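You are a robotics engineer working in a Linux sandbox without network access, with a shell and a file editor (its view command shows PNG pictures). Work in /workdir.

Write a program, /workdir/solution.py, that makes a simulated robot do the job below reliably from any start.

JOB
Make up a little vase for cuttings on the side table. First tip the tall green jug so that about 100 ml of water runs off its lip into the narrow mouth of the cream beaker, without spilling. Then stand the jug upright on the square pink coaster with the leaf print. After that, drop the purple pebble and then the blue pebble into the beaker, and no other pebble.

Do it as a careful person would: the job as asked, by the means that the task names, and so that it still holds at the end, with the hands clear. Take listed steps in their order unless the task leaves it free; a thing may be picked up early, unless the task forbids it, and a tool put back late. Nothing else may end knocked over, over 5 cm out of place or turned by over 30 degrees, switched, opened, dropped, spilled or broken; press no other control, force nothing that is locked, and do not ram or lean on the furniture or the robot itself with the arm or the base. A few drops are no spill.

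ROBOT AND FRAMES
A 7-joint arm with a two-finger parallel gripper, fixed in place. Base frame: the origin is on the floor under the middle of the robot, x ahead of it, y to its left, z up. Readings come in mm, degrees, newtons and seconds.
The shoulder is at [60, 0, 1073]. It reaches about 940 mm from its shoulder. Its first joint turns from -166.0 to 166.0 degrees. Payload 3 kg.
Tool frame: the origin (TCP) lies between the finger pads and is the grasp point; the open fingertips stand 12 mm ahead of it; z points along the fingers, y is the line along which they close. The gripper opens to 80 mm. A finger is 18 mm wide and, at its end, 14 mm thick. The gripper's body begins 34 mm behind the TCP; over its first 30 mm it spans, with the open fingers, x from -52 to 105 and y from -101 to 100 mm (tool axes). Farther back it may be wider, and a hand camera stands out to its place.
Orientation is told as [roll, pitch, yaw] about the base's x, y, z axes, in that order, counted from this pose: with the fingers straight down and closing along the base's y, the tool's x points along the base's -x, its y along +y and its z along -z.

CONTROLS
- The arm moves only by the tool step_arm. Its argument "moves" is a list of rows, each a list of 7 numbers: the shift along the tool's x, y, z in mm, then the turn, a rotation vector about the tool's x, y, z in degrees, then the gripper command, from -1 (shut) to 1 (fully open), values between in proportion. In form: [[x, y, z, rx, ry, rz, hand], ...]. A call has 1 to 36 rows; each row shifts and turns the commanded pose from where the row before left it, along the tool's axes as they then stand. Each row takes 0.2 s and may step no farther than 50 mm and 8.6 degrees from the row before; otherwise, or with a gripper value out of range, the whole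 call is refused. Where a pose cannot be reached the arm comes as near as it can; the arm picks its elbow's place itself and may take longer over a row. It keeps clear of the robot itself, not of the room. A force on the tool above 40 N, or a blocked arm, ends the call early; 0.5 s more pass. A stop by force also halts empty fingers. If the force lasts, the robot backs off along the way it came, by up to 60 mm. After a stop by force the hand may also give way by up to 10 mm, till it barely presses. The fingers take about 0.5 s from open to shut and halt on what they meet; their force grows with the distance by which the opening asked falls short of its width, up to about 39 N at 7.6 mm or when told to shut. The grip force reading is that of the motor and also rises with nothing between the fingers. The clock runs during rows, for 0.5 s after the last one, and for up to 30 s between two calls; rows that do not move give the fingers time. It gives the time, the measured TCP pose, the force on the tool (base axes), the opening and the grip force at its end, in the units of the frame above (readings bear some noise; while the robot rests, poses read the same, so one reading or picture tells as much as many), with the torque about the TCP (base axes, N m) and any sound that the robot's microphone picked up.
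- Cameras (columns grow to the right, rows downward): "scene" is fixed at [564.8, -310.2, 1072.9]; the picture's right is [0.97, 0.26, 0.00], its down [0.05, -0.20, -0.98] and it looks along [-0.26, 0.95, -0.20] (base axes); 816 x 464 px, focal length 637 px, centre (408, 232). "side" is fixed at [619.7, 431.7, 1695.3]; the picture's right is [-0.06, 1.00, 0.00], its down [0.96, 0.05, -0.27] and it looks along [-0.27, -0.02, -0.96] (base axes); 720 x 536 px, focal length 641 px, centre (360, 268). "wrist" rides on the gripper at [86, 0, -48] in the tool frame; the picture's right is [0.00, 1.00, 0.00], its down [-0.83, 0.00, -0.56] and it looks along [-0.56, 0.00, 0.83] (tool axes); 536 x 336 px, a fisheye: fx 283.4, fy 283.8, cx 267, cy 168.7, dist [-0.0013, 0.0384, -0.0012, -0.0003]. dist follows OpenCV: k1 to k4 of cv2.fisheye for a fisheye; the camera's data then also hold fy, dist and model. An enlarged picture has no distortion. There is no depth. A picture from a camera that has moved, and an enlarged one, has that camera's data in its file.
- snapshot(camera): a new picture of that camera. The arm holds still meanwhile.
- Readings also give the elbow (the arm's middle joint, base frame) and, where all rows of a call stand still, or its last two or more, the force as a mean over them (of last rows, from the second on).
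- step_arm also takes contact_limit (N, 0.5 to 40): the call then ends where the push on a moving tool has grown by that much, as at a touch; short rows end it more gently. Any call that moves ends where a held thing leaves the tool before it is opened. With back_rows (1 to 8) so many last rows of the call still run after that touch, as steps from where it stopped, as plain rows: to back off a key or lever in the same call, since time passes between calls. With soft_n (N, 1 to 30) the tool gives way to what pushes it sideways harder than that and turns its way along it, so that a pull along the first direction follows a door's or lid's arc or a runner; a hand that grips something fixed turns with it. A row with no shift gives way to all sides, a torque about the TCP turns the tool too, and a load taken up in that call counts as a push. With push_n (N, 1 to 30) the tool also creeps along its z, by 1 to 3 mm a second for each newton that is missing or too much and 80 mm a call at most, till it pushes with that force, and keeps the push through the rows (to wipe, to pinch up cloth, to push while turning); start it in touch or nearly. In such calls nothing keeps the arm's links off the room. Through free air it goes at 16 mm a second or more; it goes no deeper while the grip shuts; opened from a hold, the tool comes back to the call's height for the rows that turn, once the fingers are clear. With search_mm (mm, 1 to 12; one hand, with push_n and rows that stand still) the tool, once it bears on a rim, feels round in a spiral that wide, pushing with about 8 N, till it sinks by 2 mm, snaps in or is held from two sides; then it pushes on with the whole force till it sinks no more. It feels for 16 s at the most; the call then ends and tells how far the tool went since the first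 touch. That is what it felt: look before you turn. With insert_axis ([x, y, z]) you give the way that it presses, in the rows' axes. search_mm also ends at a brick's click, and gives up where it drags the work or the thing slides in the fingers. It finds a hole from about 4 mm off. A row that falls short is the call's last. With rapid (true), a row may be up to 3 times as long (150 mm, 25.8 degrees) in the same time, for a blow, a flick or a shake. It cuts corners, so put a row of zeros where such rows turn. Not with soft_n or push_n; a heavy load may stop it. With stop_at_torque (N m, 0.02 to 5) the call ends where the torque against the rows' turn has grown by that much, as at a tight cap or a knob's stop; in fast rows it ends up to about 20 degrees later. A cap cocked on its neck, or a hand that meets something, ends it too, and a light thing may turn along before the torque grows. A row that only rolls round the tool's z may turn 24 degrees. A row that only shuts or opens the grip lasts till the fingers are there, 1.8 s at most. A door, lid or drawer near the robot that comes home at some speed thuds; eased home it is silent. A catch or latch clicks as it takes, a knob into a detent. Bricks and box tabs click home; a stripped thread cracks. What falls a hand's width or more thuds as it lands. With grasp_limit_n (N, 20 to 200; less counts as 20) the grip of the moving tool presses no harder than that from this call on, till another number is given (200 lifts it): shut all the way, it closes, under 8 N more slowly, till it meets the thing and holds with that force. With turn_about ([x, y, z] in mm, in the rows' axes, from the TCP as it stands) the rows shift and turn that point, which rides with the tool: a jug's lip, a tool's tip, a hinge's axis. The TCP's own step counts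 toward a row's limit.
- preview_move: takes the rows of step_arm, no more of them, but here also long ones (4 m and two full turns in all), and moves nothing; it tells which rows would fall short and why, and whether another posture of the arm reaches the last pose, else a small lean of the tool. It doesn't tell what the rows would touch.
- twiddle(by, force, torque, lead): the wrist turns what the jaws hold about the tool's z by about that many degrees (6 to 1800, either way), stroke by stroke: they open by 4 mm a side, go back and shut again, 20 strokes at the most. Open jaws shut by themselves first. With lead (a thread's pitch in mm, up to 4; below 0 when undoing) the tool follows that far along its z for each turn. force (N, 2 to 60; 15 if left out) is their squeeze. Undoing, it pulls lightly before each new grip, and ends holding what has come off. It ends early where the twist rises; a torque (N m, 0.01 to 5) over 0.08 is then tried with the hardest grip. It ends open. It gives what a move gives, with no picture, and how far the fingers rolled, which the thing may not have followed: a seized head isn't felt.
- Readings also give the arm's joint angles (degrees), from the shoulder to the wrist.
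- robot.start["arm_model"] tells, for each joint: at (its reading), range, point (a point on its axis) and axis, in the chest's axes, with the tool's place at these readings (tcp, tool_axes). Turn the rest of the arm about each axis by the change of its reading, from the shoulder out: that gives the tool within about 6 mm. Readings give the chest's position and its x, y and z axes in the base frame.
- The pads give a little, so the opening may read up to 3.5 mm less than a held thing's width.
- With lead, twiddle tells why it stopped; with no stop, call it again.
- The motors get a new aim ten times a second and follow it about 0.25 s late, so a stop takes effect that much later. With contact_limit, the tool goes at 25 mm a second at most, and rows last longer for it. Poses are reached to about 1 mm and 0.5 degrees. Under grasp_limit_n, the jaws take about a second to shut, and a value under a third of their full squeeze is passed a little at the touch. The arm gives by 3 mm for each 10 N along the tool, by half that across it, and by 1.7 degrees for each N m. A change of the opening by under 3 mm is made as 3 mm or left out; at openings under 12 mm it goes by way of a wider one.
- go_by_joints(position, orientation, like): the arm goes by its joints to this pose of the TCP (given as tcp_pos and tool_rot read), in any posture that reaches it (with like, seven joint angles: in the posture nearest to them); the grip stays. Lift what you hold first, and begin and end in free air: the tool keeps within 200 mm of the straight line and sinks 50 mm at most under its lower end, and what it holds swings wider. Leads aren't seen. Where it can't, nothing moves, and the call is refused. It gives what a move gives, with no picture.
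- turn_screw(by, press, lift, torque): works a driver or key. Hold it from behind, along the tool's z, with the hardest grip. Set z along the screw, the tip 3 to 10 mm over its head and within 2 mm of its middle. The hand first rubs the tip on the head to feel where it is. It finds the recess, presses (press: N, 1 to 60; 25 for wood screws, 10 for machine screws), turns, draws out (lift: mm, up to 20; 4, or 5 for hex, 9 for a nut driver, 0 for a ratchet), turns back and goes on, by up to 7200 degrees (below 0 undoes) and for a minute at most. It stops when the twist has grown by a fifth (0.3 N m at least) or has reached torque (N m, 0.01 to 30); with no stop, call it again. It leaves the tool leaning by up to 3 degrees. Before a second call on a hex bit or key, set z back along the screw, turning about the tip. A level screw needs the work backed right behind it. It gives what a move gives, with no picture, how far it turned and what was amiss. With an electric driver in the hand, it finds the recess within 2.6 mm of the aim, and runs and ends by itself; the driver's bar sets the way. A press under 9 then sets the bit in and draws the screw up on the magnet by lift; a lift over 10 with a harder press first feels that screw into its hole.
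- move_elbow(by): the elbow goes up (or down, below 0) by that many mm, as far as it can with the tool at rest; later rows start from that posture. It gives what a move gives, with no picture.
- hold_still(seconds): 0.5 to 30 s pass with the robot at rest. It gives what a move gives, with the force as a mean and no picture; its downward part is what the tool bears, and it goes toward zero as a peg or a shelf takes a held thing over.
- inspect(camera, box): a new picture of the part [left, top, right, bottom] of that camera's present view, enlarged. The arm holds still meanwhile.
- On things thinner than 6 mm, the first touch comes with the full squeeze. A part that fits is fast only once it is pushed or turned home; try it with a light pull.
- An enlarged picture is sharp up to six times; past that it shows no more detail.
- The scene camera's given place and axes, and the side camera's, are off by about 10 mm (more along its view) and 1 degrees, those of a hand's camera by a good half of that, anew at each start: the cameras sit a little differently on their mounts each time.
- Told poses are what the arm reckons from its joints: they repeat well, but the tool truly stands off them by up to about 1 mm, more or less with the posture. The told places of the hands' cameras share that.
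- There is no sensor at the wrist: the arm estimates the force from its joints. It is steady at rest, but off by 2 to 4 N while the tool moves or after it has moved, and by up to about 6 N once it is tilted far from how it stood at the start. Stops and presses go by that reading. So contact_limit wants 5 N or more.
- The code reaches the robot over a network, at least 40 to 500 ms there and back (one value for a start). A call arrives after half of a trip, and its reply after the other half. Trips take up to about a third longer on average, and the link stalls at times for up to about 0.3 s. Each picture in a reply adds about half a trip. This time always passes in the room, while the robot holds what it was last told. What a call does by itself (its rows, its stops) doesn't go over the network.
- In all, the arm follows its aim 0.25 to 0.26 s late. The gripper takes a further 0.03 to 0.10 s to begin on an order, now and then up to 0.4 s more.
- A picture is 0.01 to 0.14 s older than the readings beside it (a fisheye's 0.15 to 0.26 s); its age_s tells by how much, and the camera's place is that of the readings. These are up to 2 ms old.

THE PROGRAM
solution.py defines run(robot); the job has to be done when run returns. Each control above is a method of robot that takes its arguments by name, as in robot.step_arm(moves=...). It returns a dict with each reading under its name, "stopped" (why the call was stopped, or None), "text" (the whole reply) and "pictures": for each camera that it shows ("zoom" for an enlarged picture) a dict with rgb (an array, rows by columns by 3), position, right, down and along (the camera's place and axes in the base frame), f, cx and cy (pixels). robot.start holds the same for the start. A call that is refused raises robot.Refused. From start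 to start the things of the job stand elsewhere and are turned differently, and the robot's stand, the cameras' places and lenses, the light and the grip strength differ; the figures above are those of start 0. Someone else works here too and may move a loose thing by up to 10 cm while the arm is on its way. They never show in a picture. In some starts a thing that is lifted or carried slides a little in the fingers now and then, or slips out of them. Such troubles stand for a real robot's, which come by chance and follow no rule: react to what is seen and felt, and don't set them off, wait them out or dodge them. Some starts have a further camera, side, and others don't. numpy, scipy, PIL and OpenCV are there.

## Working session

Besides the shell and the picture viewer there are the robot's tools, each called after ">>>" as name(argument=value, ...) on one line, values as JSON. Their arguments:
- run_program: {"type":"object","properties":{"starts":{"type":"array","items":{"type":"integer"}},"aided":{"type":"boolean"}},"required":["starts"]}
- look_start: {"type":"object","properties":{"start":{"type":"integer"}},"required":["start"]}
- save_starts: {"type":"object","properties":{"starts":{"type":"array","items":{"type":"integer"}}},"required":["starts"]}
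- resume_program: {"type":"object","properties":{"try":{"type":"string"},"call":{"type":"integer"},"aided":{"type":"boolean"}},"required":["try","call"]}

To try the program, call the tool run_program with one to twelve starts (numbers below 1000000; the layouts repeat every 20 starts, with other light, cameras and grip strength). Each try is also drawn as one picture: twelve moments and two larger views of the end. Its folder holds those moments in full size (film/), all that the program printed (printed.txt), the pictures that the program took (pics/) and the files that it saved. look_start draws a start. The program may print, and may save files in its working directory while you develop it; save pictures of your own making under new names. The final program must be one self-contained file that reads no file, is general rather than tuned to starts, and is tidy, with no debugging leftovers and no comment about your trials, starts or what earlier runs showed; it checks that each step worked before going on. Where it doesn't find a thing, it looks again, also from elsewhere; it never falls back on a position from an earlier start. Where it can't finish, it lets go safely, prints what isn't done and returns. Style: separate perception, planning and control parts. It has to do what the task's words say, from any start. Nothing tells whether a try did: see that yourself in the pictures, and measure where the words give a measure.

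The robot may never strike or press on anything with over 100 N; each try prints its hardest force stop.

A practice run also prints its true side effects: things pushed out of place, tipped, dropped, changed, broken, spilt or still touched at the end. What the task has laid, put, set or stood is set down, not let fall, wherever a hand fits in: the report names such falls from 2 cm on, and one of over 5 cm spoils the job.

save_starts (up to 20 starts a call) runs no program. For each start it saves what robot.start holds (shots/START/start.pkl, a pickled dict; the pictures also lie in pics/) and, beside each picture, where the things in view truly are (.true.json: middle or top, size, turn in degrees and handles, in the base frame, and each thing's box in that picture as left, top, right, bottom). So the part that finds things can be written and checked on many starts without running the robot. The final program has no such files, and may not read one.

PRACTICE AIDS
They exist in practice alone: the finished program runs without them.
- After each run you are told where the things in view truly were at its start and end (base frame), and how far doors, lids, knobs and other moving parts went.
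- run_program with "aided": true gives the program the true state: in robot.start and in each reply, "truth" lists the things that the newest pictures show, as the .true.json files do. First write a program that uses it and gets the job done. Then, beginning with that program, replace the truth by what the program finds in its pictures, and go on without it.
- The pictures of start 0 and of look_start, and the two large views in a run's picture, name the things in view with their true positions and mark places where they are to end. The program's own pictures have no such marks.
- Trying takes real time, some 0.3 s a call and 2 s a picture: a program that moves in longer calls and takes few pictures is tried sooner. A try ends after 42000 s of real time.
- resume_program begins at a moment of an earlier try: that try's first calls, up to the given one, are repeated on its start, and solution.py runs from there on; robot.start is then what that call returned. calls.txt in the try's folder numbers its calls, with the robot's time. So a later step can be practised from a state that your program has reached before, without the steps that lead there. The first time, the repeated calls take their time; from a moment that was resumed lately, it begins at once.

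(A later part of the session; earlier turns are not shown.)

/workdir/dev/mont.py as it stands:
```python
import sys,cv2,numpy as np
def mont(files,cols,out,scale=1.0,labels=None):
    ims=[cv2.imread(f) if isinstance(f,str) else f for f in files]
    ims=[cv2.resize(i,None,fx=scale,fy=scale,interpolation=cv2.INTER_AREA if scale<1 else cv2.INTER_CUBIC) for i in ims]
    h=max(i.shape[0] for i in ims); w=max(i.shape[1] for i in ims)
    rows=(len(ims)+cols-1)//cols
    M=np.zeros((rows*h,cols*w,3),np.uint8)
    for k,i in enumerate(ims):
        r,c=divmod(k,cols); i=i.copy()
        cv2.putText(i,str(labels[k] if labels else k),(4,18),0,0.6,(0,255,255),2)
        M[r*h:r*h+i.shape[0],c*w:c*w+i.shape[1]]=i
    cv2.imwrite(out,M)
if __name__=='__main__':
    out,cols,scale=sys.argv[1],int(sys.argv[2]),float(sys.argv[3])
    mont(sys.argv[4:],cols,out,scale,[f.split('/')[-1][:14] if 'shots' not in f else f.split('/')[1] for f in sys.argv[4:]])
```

View /workdir/tmp/m_side.png

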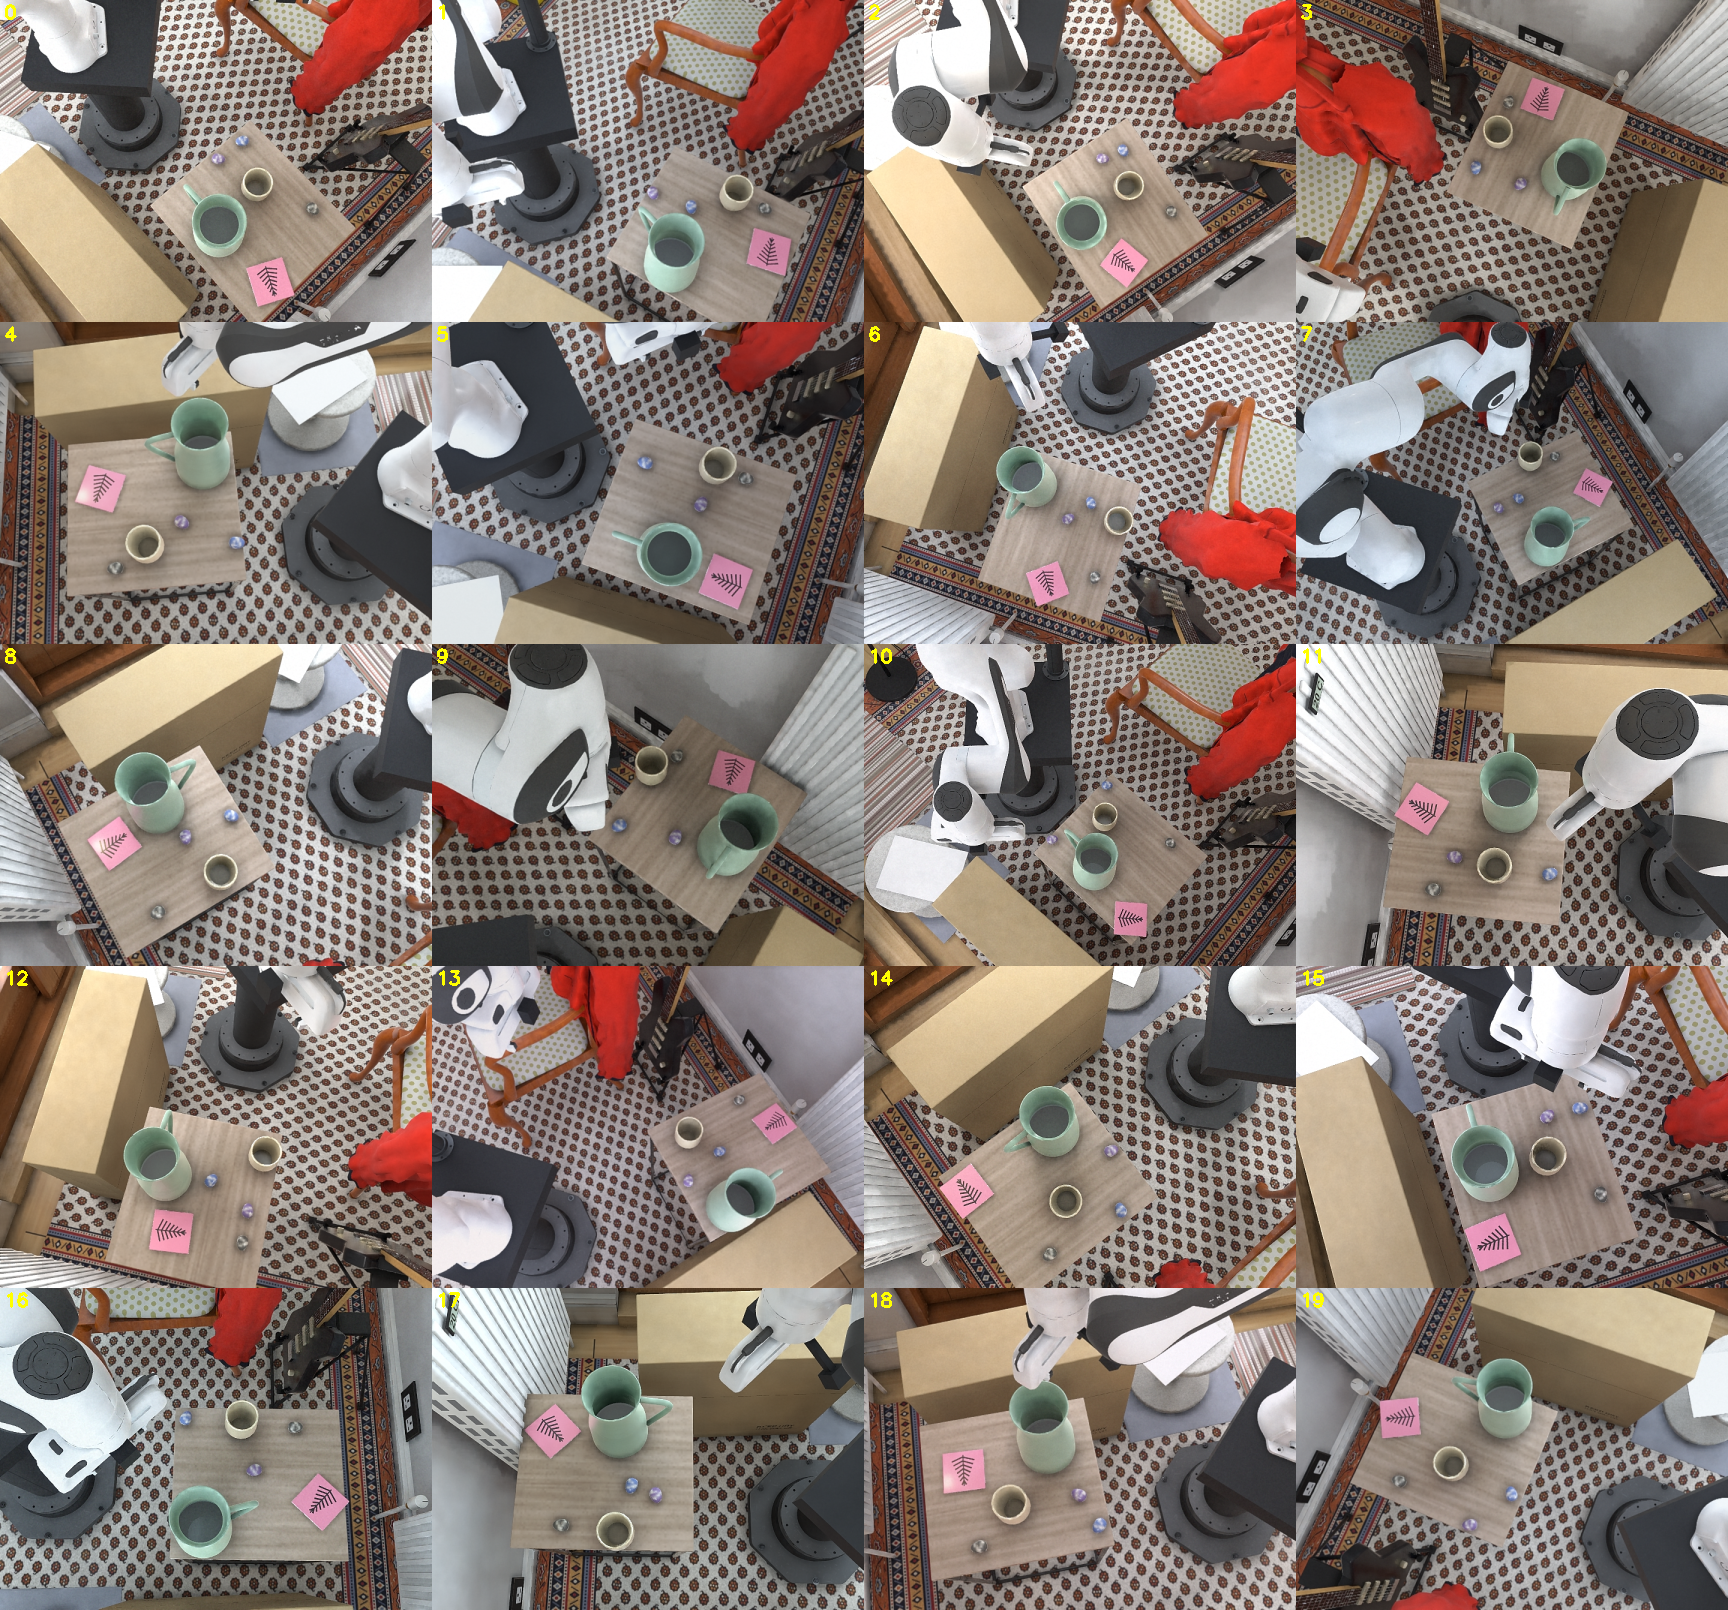

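View /workdir/tmp/m_scene.png

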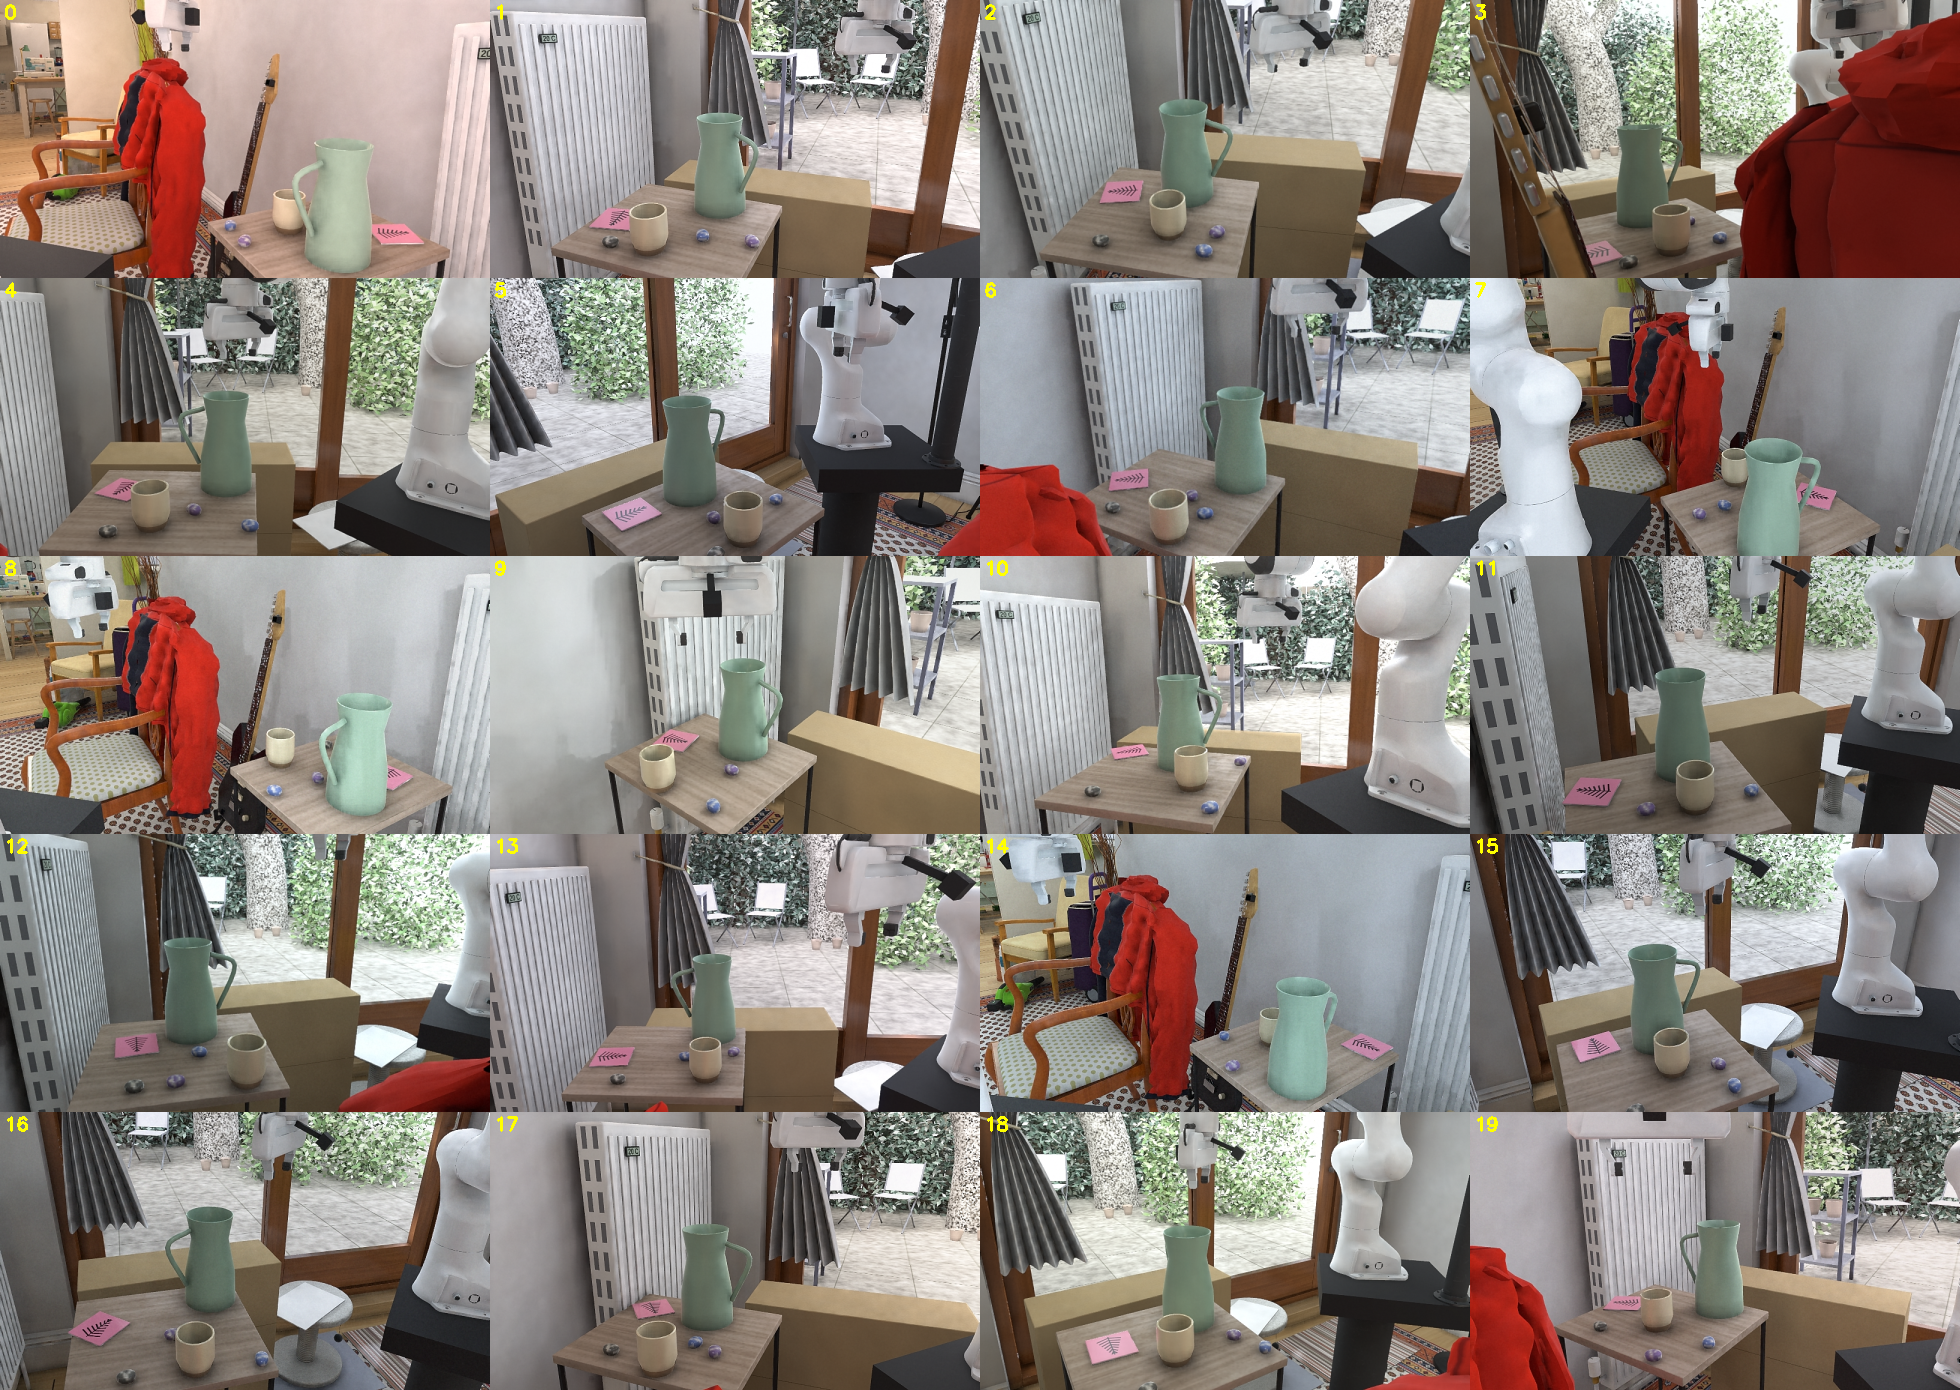

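View /workdir/tmp/m_wrist.png

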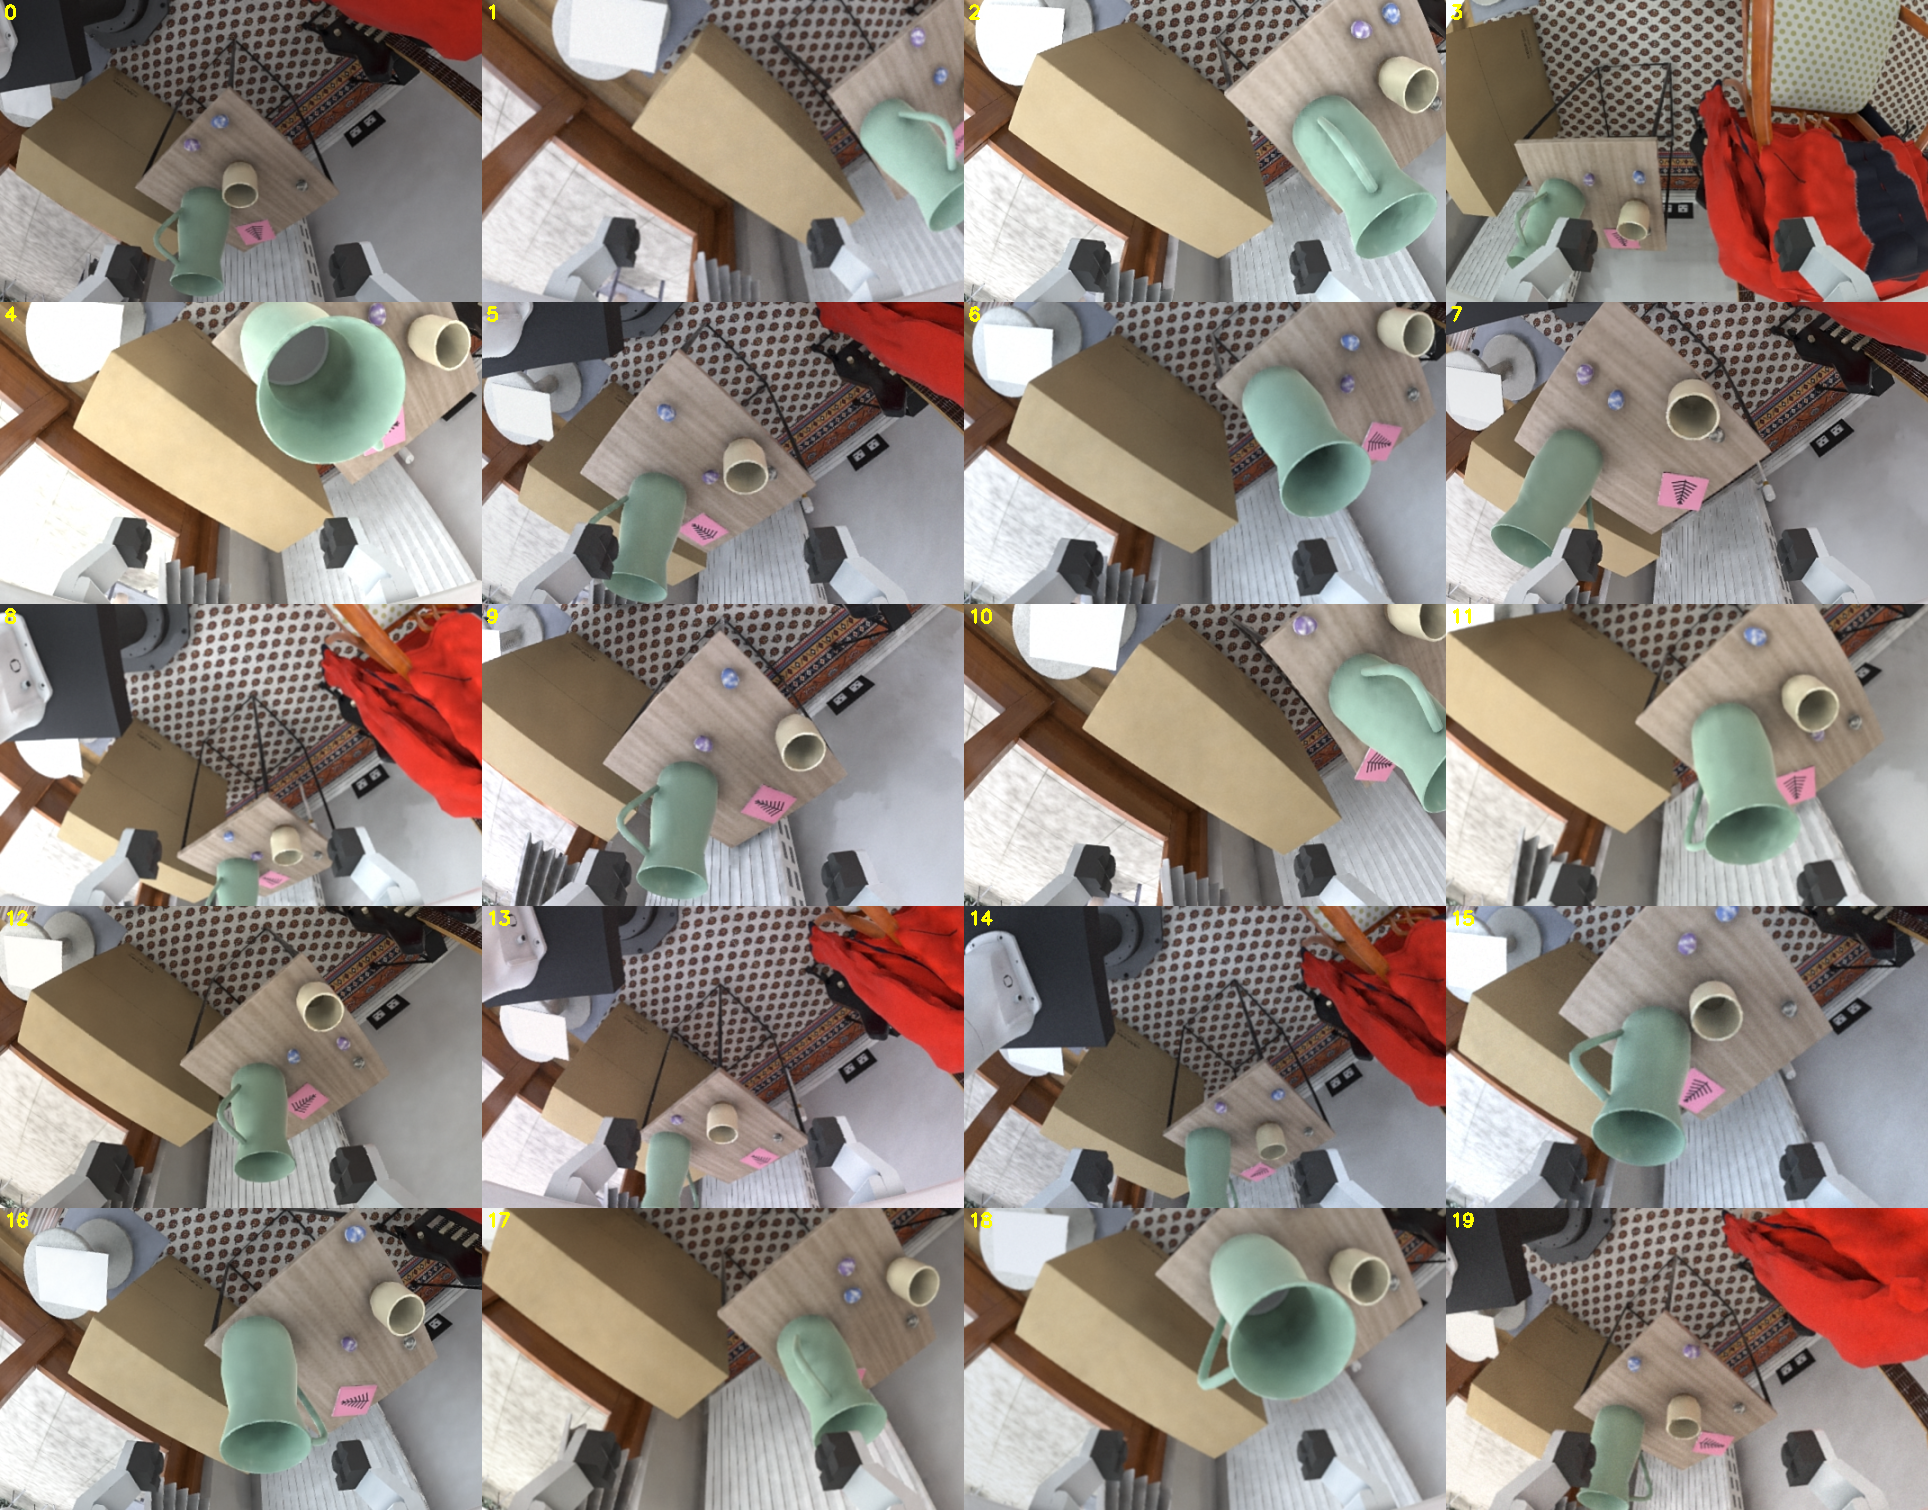

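```bash
cd /workdir; cat > dev/lib.py <<'E'
import numpy as np, pickle, time, os
from scipy.spatial.transform import Rotation as Rot
R0=np.diag([-1.,1.,-1.])
def unit(v):
    v=np.asarray(v,float); return v/np.linalg.norm(v)
def rot_of(rpy): return Rot.from_euler('xyz',rpy,degrees=True).as_matrix()@R0
def rpy_of(R): return Rot.from_matrix(R@R0.T).as_euler('xyz',degrees=True)
def about(axis,deg): return Rot.from_rotvec(unit(axis)*np.radians(deg)).as_matrix()
def frame(z,x):
    z=unit(z); x=np.asarray(x,float); x=unit(x-z*(x@z)); return np.column_stack([x,np.cross(z,x),z])
def hdir(a): return np.array([np.cos(np.radians(a)),np.sin(np.radians(a)),0.])
UP=np.array([0,0,1.])
CAM_P=np.array([86,0,-48.]); CAM_R=np.column_stack([[0,1,0],[-0.827,0,-0.562],[-0.562,0,0.827]])
def look_pose(eye,target,right):
    a=unit(np.asarray(target,float)-eye); r=np.asarray(right,float); r=unit(r-a*(r@a)); d=np.cross(a,r)
    R=np.column_stack([r,d,a])@CAM_R.T
    R=Rot.from_matrix(R).as_matrix()
    return np.asarray(eye)-R@CAM_P,R
class Arm:
    def __init__(s,robot):
        s.r=robot; s.last=robot.start; s.hand=1.0; s.log=[]; s.n=0
    @property
    def p(s): return np.array(s.last['tcp_pos'],float)
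    @property
    def R(s): return rot_of(s.last['tool_rot'])
    def show(s,tag=''):
        l=s.last
        print(tag,'t',l['time_s'],'p',l['tcp_pos'],'r',l['tool_rot'],'F',l['force'],'T',l['wrist_torque'],'o',l['opening'],l['gripper_force'],'q',l['joint angles'],'stop',l['stopped'])
    def rows(s,poses,step=40,turn=7):
        p,R=s.p,s.R; out=[]
        for p2,R2 in poses:
            rv=Rot.from_matrix(R.T@R2).as_rotvec()
            n=int(max(1,np.ceil(np.linalg.norm(p2-p)/step),np.ceil(np.degrees(np.linalg.norm(rv))/turn)))
            d=(np.asarray(p2)-p)/n
            for i in range(n):
                out.append([*(R.T@d),*np.degrees(rv/n),s.hand]); R=R@Rot.from_rotvec(rv/n).as_matrix()
            p=np.asarray(p2,float)
        return [[float(v) for v in r] for r in out]
    def send(s,rows,**k):
        for i in range(0,len(rows),36):
            s.last=s.r.step_arm(moves=rows[i:i+36],**k)
            if s.last['stopped']: print('STOP',s.last['stopped']); break
        return s.last
    def go(s,p,R=None,step=40,turn=7,**k):
        return s.send(s.rows([(np.asarray(p,float),s.R if R is None else R)],step,turn),**k)
    def path(s,poses,step=40,turn=7,**k): return s.send(s.rows(poses,step,turn),**k)
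    def grip(s,h,n=4,**k):
        s.hand=h; return s.send([[0,0,0,0,0,0,h]]*n,**k)
    def joints(s,p,R,like=None):
        k={} if like is None else {'like':[float(v) for v in like]}
        s.last=s.r.go_by_joints(position=[float(v) for v in p],orientation=[float(v) for v in rpy_of(R)],**k); return s.last
    def keep(s,name,rep):
        pickle.dump(dict(rep),open(name+'.pkl','wb')); return rep
    def snap(s,cam,name):
        return s.keep(name,s.r.snapshot(camera=cam))
    def zoom(s,cam,box,name):
        return s.keep(name,s.r.inspect(camera=cam,box=[int(v) for v in box]))
def project(pic,P):
    d=np.atleast_2d(P)-pic['position']
    x,y,z=d@pic['right'],d@pic['down'],d@pic['along']
    if pic.get('model')=='fisheye':
        r=np.hypot(x,y); th=np.arctan2(r,z); k=pic['dist']; t2=th*th
        td=th*(1+t2*(k[0]+t2*(k[1]+t2*(k[2]+t2*k[3])))); sc=td/np.maximum(r,1e-9)
        return np.stack([pic['cx']+pic['f']*x*sc,pic['cy']+pic.get('fy',pic['f'])*y*sc],-1)
    return np.stack([pic['cx']+pic['f']*x/z,pic['cy']+pic.get('fy',pic['f'])*y/z],-1)
def truth(rep,name): return [t for t in rep['truth'] if name in t['name']]
def boxof(pic,P,r):
    P=np.asarray(P,float); c=project(pic,P)[0]; s=r*pic['f']/np.linalg.norm(P-pic['position'])
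    h,w=pic['rgb'].shape[:2]
    return [max(0,c[0]-s),max(0,c[1]-s),min(w,c[0]+s),min(h,c[1]+s)]
E
cat > solution.py <<'E'
import sys,os
sys.path.insert(0,'/workdir/dev')
from lib import *
def run(robot):
    print(os.getcwd()); print([m for m in dir(robot) if not m.startswith('_')])
    a=Arm(robot); print(robot.start['truth'])
    J=np.array([512,413,805.]); B=np.array([415,521,732.])
    for c in ('scene','side'):
        pic=robot.start['pictures'][c]
        r=a.zoom(c,boxof(pic,J,140),c+'_jug'); print(r['text']); print({k:(v if k!='rgb' else v.shape) for k,v in r['pictures']['zoom'].items()}, list(r))
        a.zoom(c,boxof(pic,B,60),c+'_beaker')
    p,R=look_pose(np.array([512,413,1150.]),J,[ -0.7,0.7,0])
    rows=a.rows([(p,R)])
    print(robot.preview_move(moves=rows)['text'])
    t=time.time(); r=a.go(p,R); print(time.time()-t); print(r['text']); print(list(r['pictures']), p, rpy_of(R))
    a.keep('top',r)
    t=time.time(); r=a.snap('wrist','top_snap'); print(time.time()-t, r['text'])
    t=time.time(); r=a.zoom('wrist',boxof(r['pictures']['wrist'],[512,413,920],90),'top_zoom'); print(time.time()-t)
    print({k:(v if k!='rgb' else v.shape) for k,v in r['pictures']['zoom'].items()})
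    print(r['truth'])
E
```

```text
(no output)
```

>>> run_program(starts=[0], aided=true)

```text
start 0: the program ran to its end; ended at 5 s after 8 calls; force stops 0; side effects: none; picture: runs/002_start0/film.png
truly, at the start (base frame, mm): enamel jug middle [512.0, 413.0, 805.0], turned 135.0 degrees; stoneware beaker middle [415.0, 521.0, 732.0], turned 84.0 degrees; printed coaster middle [647.0, 566.0, 692.0], turned -70.0 degrees; polished pebble middle [340.0, 421.0, 699.0], turned -94.0 degrees; polished pebble middle [286.0, 482.0, 699.0], turned 102.0 degrees
truly, at the end (base frame, mm): enamel jug middle [512.0, 413.0, 805.0], turned 135.0 degrees; stoneware beaker middle [415.0, 521.0, 732.0], turned 84.0 degrees; printed coaster middle [647.0, 566.0, 692.0], turned -70.0 degrees; polished pebble middle [340.0, 421.0, 699.0], turned -94.0 degrees; polished pebble middle [286.0, 482.0, 699.0], turned 102.0 degrees; polished pebble middle [460.0, 672.0, 699.0], turned -135.0 degrees
 'text', '2.01 times; it has an f, cx and cy of its own', 'truth', 'pictures']
2.68 times; it has an f, cx and cy of its own
{'position': array([ 619.7,  431.7, 1695.3]), 'right': array([-0.0553,  0.9985,  0.    ]), 'down': array([ 0.9608,  0.0533, -0.272 ]), 'along': array([-0.2716, -0.0151, -0.9623]), 'f': 1718.3, 'cx': 386.8, 'cy': 2.7, 'age_s': 0.079, 'rgb': (536, 720, 3)} ['stopped', 'text', '2.68 times; it has an f, cx and cy of its own', 'truth', 'pictures']
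would fall short: row 11 (row 11: the arm is stretched; short by 13.0 mm and 2.0 degrees; no clear posture reaches the last pose from here; it does with the tool turned by [27.0, -3.0, -12.0] degrees about the base axes)
3.1613197326660156
time_s: 4.6
tcp_pos: [530.4, 445.5, 1062.8]
tool_rot: [-0.5, 33.2, 43.5]
force: [0.9, 0.4, -0.3]
wrist_torque: [-0.01, -0.09, 0.09]
opening: 80.0
gripper_force: 0.0
joint angles: [46.1, 57.5, -8.1, 28.4, 5.4, 127.5, -1.9]
elbow: [284.1, 216.1, 1174.0]
out of reach, approached as far as the arm can: row 11 (row 11: the arm is stretched; short by 13.0 mm and 2.0 degrees)
joints allow a turn about the tool's z of: [120.0, -210.0]
chest position: [-0.1, -0.2, 1073.0]
chest axes: [[1.0, -0.0001, 0.0], [0.0001, 1.0, 0.0], [0.0, 0.0, 1.0]]
[] [ 543.21947957  444.21947957 1061.96200712] [ 0.         34.19864361 45.        ]
0.9382586479187012 taken
0.7950828075408936
{'position': array([ 495.8,  415.4, 1149.5]), 'right': array([-0.6907,  0.7231, -0.0074]), 'down': array([0.7229, 0.6907, 0.0172]), 'along': array([ 0.0176,  0.0065, -0.9998]), 'f': 606.5, 'cx': 305.2, 'cy': 248.3, 'age_s': 0.215, 'rgb': (536, 536, 3)}
[{'name': 'enamel jug', 'centre': [512.0, 413.0, 805.0], 'size': [130.0, 183.0, 230.0], 'yaw': 135.0, 'tilt': 0, 'foot_top_z': [690.0, 920.0]}, {'name': 'stoneware beaker', 'centre': [415.0, 521.0, 732.0], 'size': [76.0, 72.0, 85.0], 'yaw': 84.0, 'tilt': 0, 'foot_top_z': [690.0, 775.0]}, {'name': 'printed coaster', 'centre': [647.0, 566.0, 692.0], 'size': [95.0, 95.0, 5.0], 'yaw': -70.0, 'tilt': 0, 'foot_top_z': [690.0, 695.0]}, {'name': 'polished pebble', 'centre': [340.0, 421.0, 699.0], 'size': [36.0, 27.0, 19.0], 'yaw': -94.0, 'tilt': 0, 'foot_top_z': [690.0, 709.0]}, {'name': 'polished pebble', 'centre': [286.0, 482.0, 699.0], 'size':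 [36.0, 27.0, 19.0], 'yaw': 102.0, 'tilt': 0, 'foot_top_z': [690.0, 709.0]}, {'name': 'polished pebble', 'centre': [460.0, 672.0, 699.0], 'size': [36.0, 27.0, 19.0], 'yaw': -135.0, 'tilt': 0, 'foot_top_z': [690.0, 709.0]}]
```

```bash
cd /workdir; ls -R runs/002_start0 | head -60; head -c 1200 runs/002_start0/printed.txt; cat runs/002_start0/calls.txt; python3 dev/mont.py tmp/a.png 3 1 runs/002_start0/pics/*zoom*.png
```

```text
runs/002_start0:
calls.txt
film
film.png
pics
printed.txt
scene_beaker.pkl
scene_jug.pkl
side_beaker.pkl
side_jug.pkl
solution.py
top.pkl
top_snap.pkl
top_zoom.pkl

runs/002_start0/film:
00_0s.png
01_0s.png
02_0s.png
03_5s.png
04_5s.png
05_5s.png
06_5s.png
07_5s.png
08_5s.png
09_5s.png
10_5s.png
11_5s.png

runs/002_start0/pics:
000_scene.json
000_scene.png
000_side.json
000_side.png
000_wrist.json
000_wrist.png
001_zoom.json
001_zoom.png
002_zoom.json
002_zoom.png
003_zoom.json
003_zoom.png
004_zoom.json
004_zoom.png
007_wrist.json
007_wrist.png
008_zoom.json
008_zoom.png
/workdir/runs/002_start0
['Refused', 'start']
[{'name': 'enamel jug', 'centre': [512.0, 413.0, 805.0], 'size': [130.0, 183.0, 230.0], 'yaw': 135.0, 'tilt': 0, 'foot_top_z': [690.0, 920.0]}, {'name': 'stoneware beaker', 'centre': [415.0, 521.0, 732.0], 'size': [76.0, 72.0, 85.0], 'yaw': 84.0, 'tilt': 0, 'foot_top_z': [690.0, 775.0]}, {'name': 'printed coaster', 'centre': [647.0, 566.0, 692.0], 'size': [95.0, 95.0, 5.0], 'yaw': -70.0, 'tilt': 0, 'foot_top_z': [690.0, 695.0]}, {'name': 'polished pebble', 'centre': [340.0, 421.0, 699.0], 'size': [36.0, 27.0, 19.0], 'yaw': -94.0, 'tilt': 0, 'foot_top_z': [690.0, 709.0]}, {'name': 'polished pebble', 'centre': [286.0, 482.0, 699.0], 'size': [36.0, 27.0, 19.0], 'yaw': 102.0, 'tilt': 0, 'foot_top_z': [690.0, 709.0]}]
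2.01 times; it has an f, cx and cy of its own
{'position': array([ 564.8, -310.2, 1072.9]), 'right': array([0.9651, 0.2618, 0.    ]), 'down': array([ 0.0531, -0.1958, -0.9792]), 'along': array([-0.2564,  0.9451, -0.2029]), 'f': 1280.3, 'cx': 174.0, 'cy': 32.1, 'age_s': 0.099, 'rgb': (464, 816, 3)} ['stopped', 'text', '2.01 times; it has an f, cx and cy of its own', 'truth', 'pictures']
2.68 times; it has an f, cx and cy of its 1 0.1 s inspect
2 0.4 s inspect
3 0.7 s inspect
4 1.0 s inspect
5 1.3 s preview_move
6 4.6 s step_arm
7 4.8 s snapshot
8 5.1 s inspect
```

View /workdir/tmp/a.png

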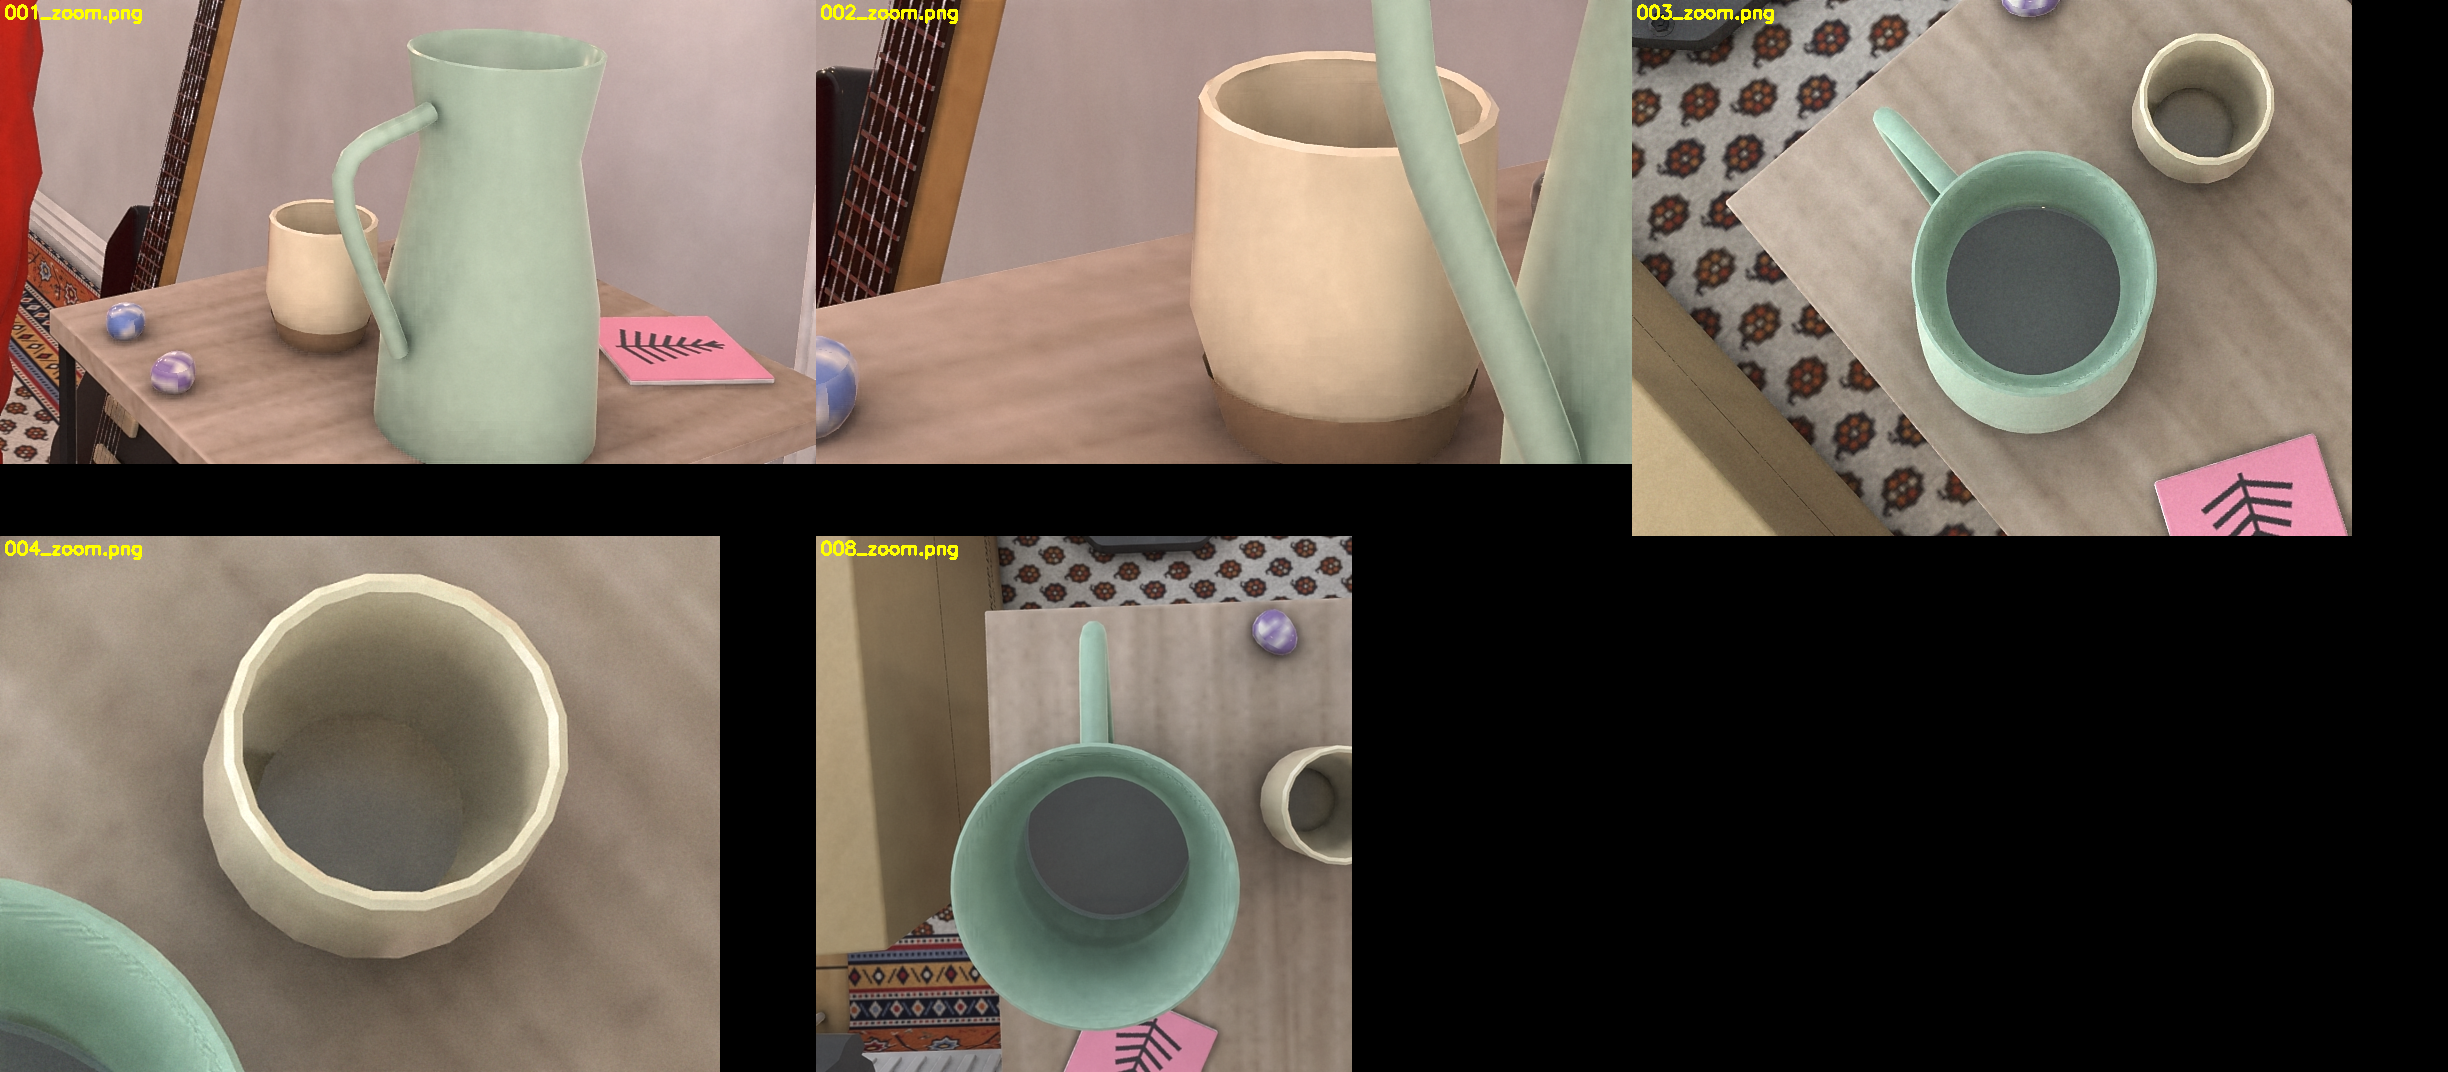

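```bash
cd /workdir; cat > solution.py <<'E'
import sys,os
sys.path.insert(0,'/workdir/dev')
from lib import *
def run(robot):
    a=Arm(robot)
    J=np.array(truth(robot.start,'jug')[0]['centre']); B=np.array(truth(robot.start,'beaker')[0]['centre'])
    pic=robot.start['pictures']['scene']
    a.zoom('scene',boxof(pic,J,140),'jug')
    a.zoom('scene',boxof(pic,J+[0,0,60],75),'jug_up')
    a.zoom('scene',boxof(pic,J+[0,0,-60],75),'jug_lo')
    a.zoom('scene',boxof(pic,B,65),'beaker')
    pic=robot.start['pictures']['side']
    a.zoom('side',boxof(pic,J+[0,0,60],110),'jug_side')
    a.zoom('side',boxof(pic,B,55),'beaker_side')
E
```

```text
(no output)
```

>>> run_program(starts=[17], aided=true)

```text
start 17: the program ran to its end; ended at 1 s after 6 calls; force stops 0; side effects: none; picture: runs/003_start17/film.png
truly, at the start (base frame, mm): enamel jug middle [533.0, 363.0, 805.0], turned 135.0 degrees; stoneware beaker middle [383.0, 545.0, 733.0], turned 52.0 degrees; printed coaster middle [660.0, 494.0, 693.0], turned 90.0 degrees; polished pebble middle [385.0, 427.0, 699.0], turned -26.0 degrees; polished pebble middle [438.0, 452.0, 700.0], turned -58.0 degrees
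truly, at the end (base frame, mm): enamel jug middle [533.0, 363.0, 805.0], turned 135.0 degrees; stoneware beaker middle [383.0, 545.0, 733.0], turned 52.0 degrees; printed coaster middle [660.0, 494.0, 693.0], turned 90.0 degrees; polished pebble middle [385.0, 427.0, 699.0], turned -26.0 degrees; polished pebble middle [438.0, 452.0, 700.0], turned -58.0 degrees
```

```bash
cd /workdir; python3 dev/mont.py tmp/a.png 2 1 runs/003_start17/pics/*zoom*.png
```

```text
(no output)
```

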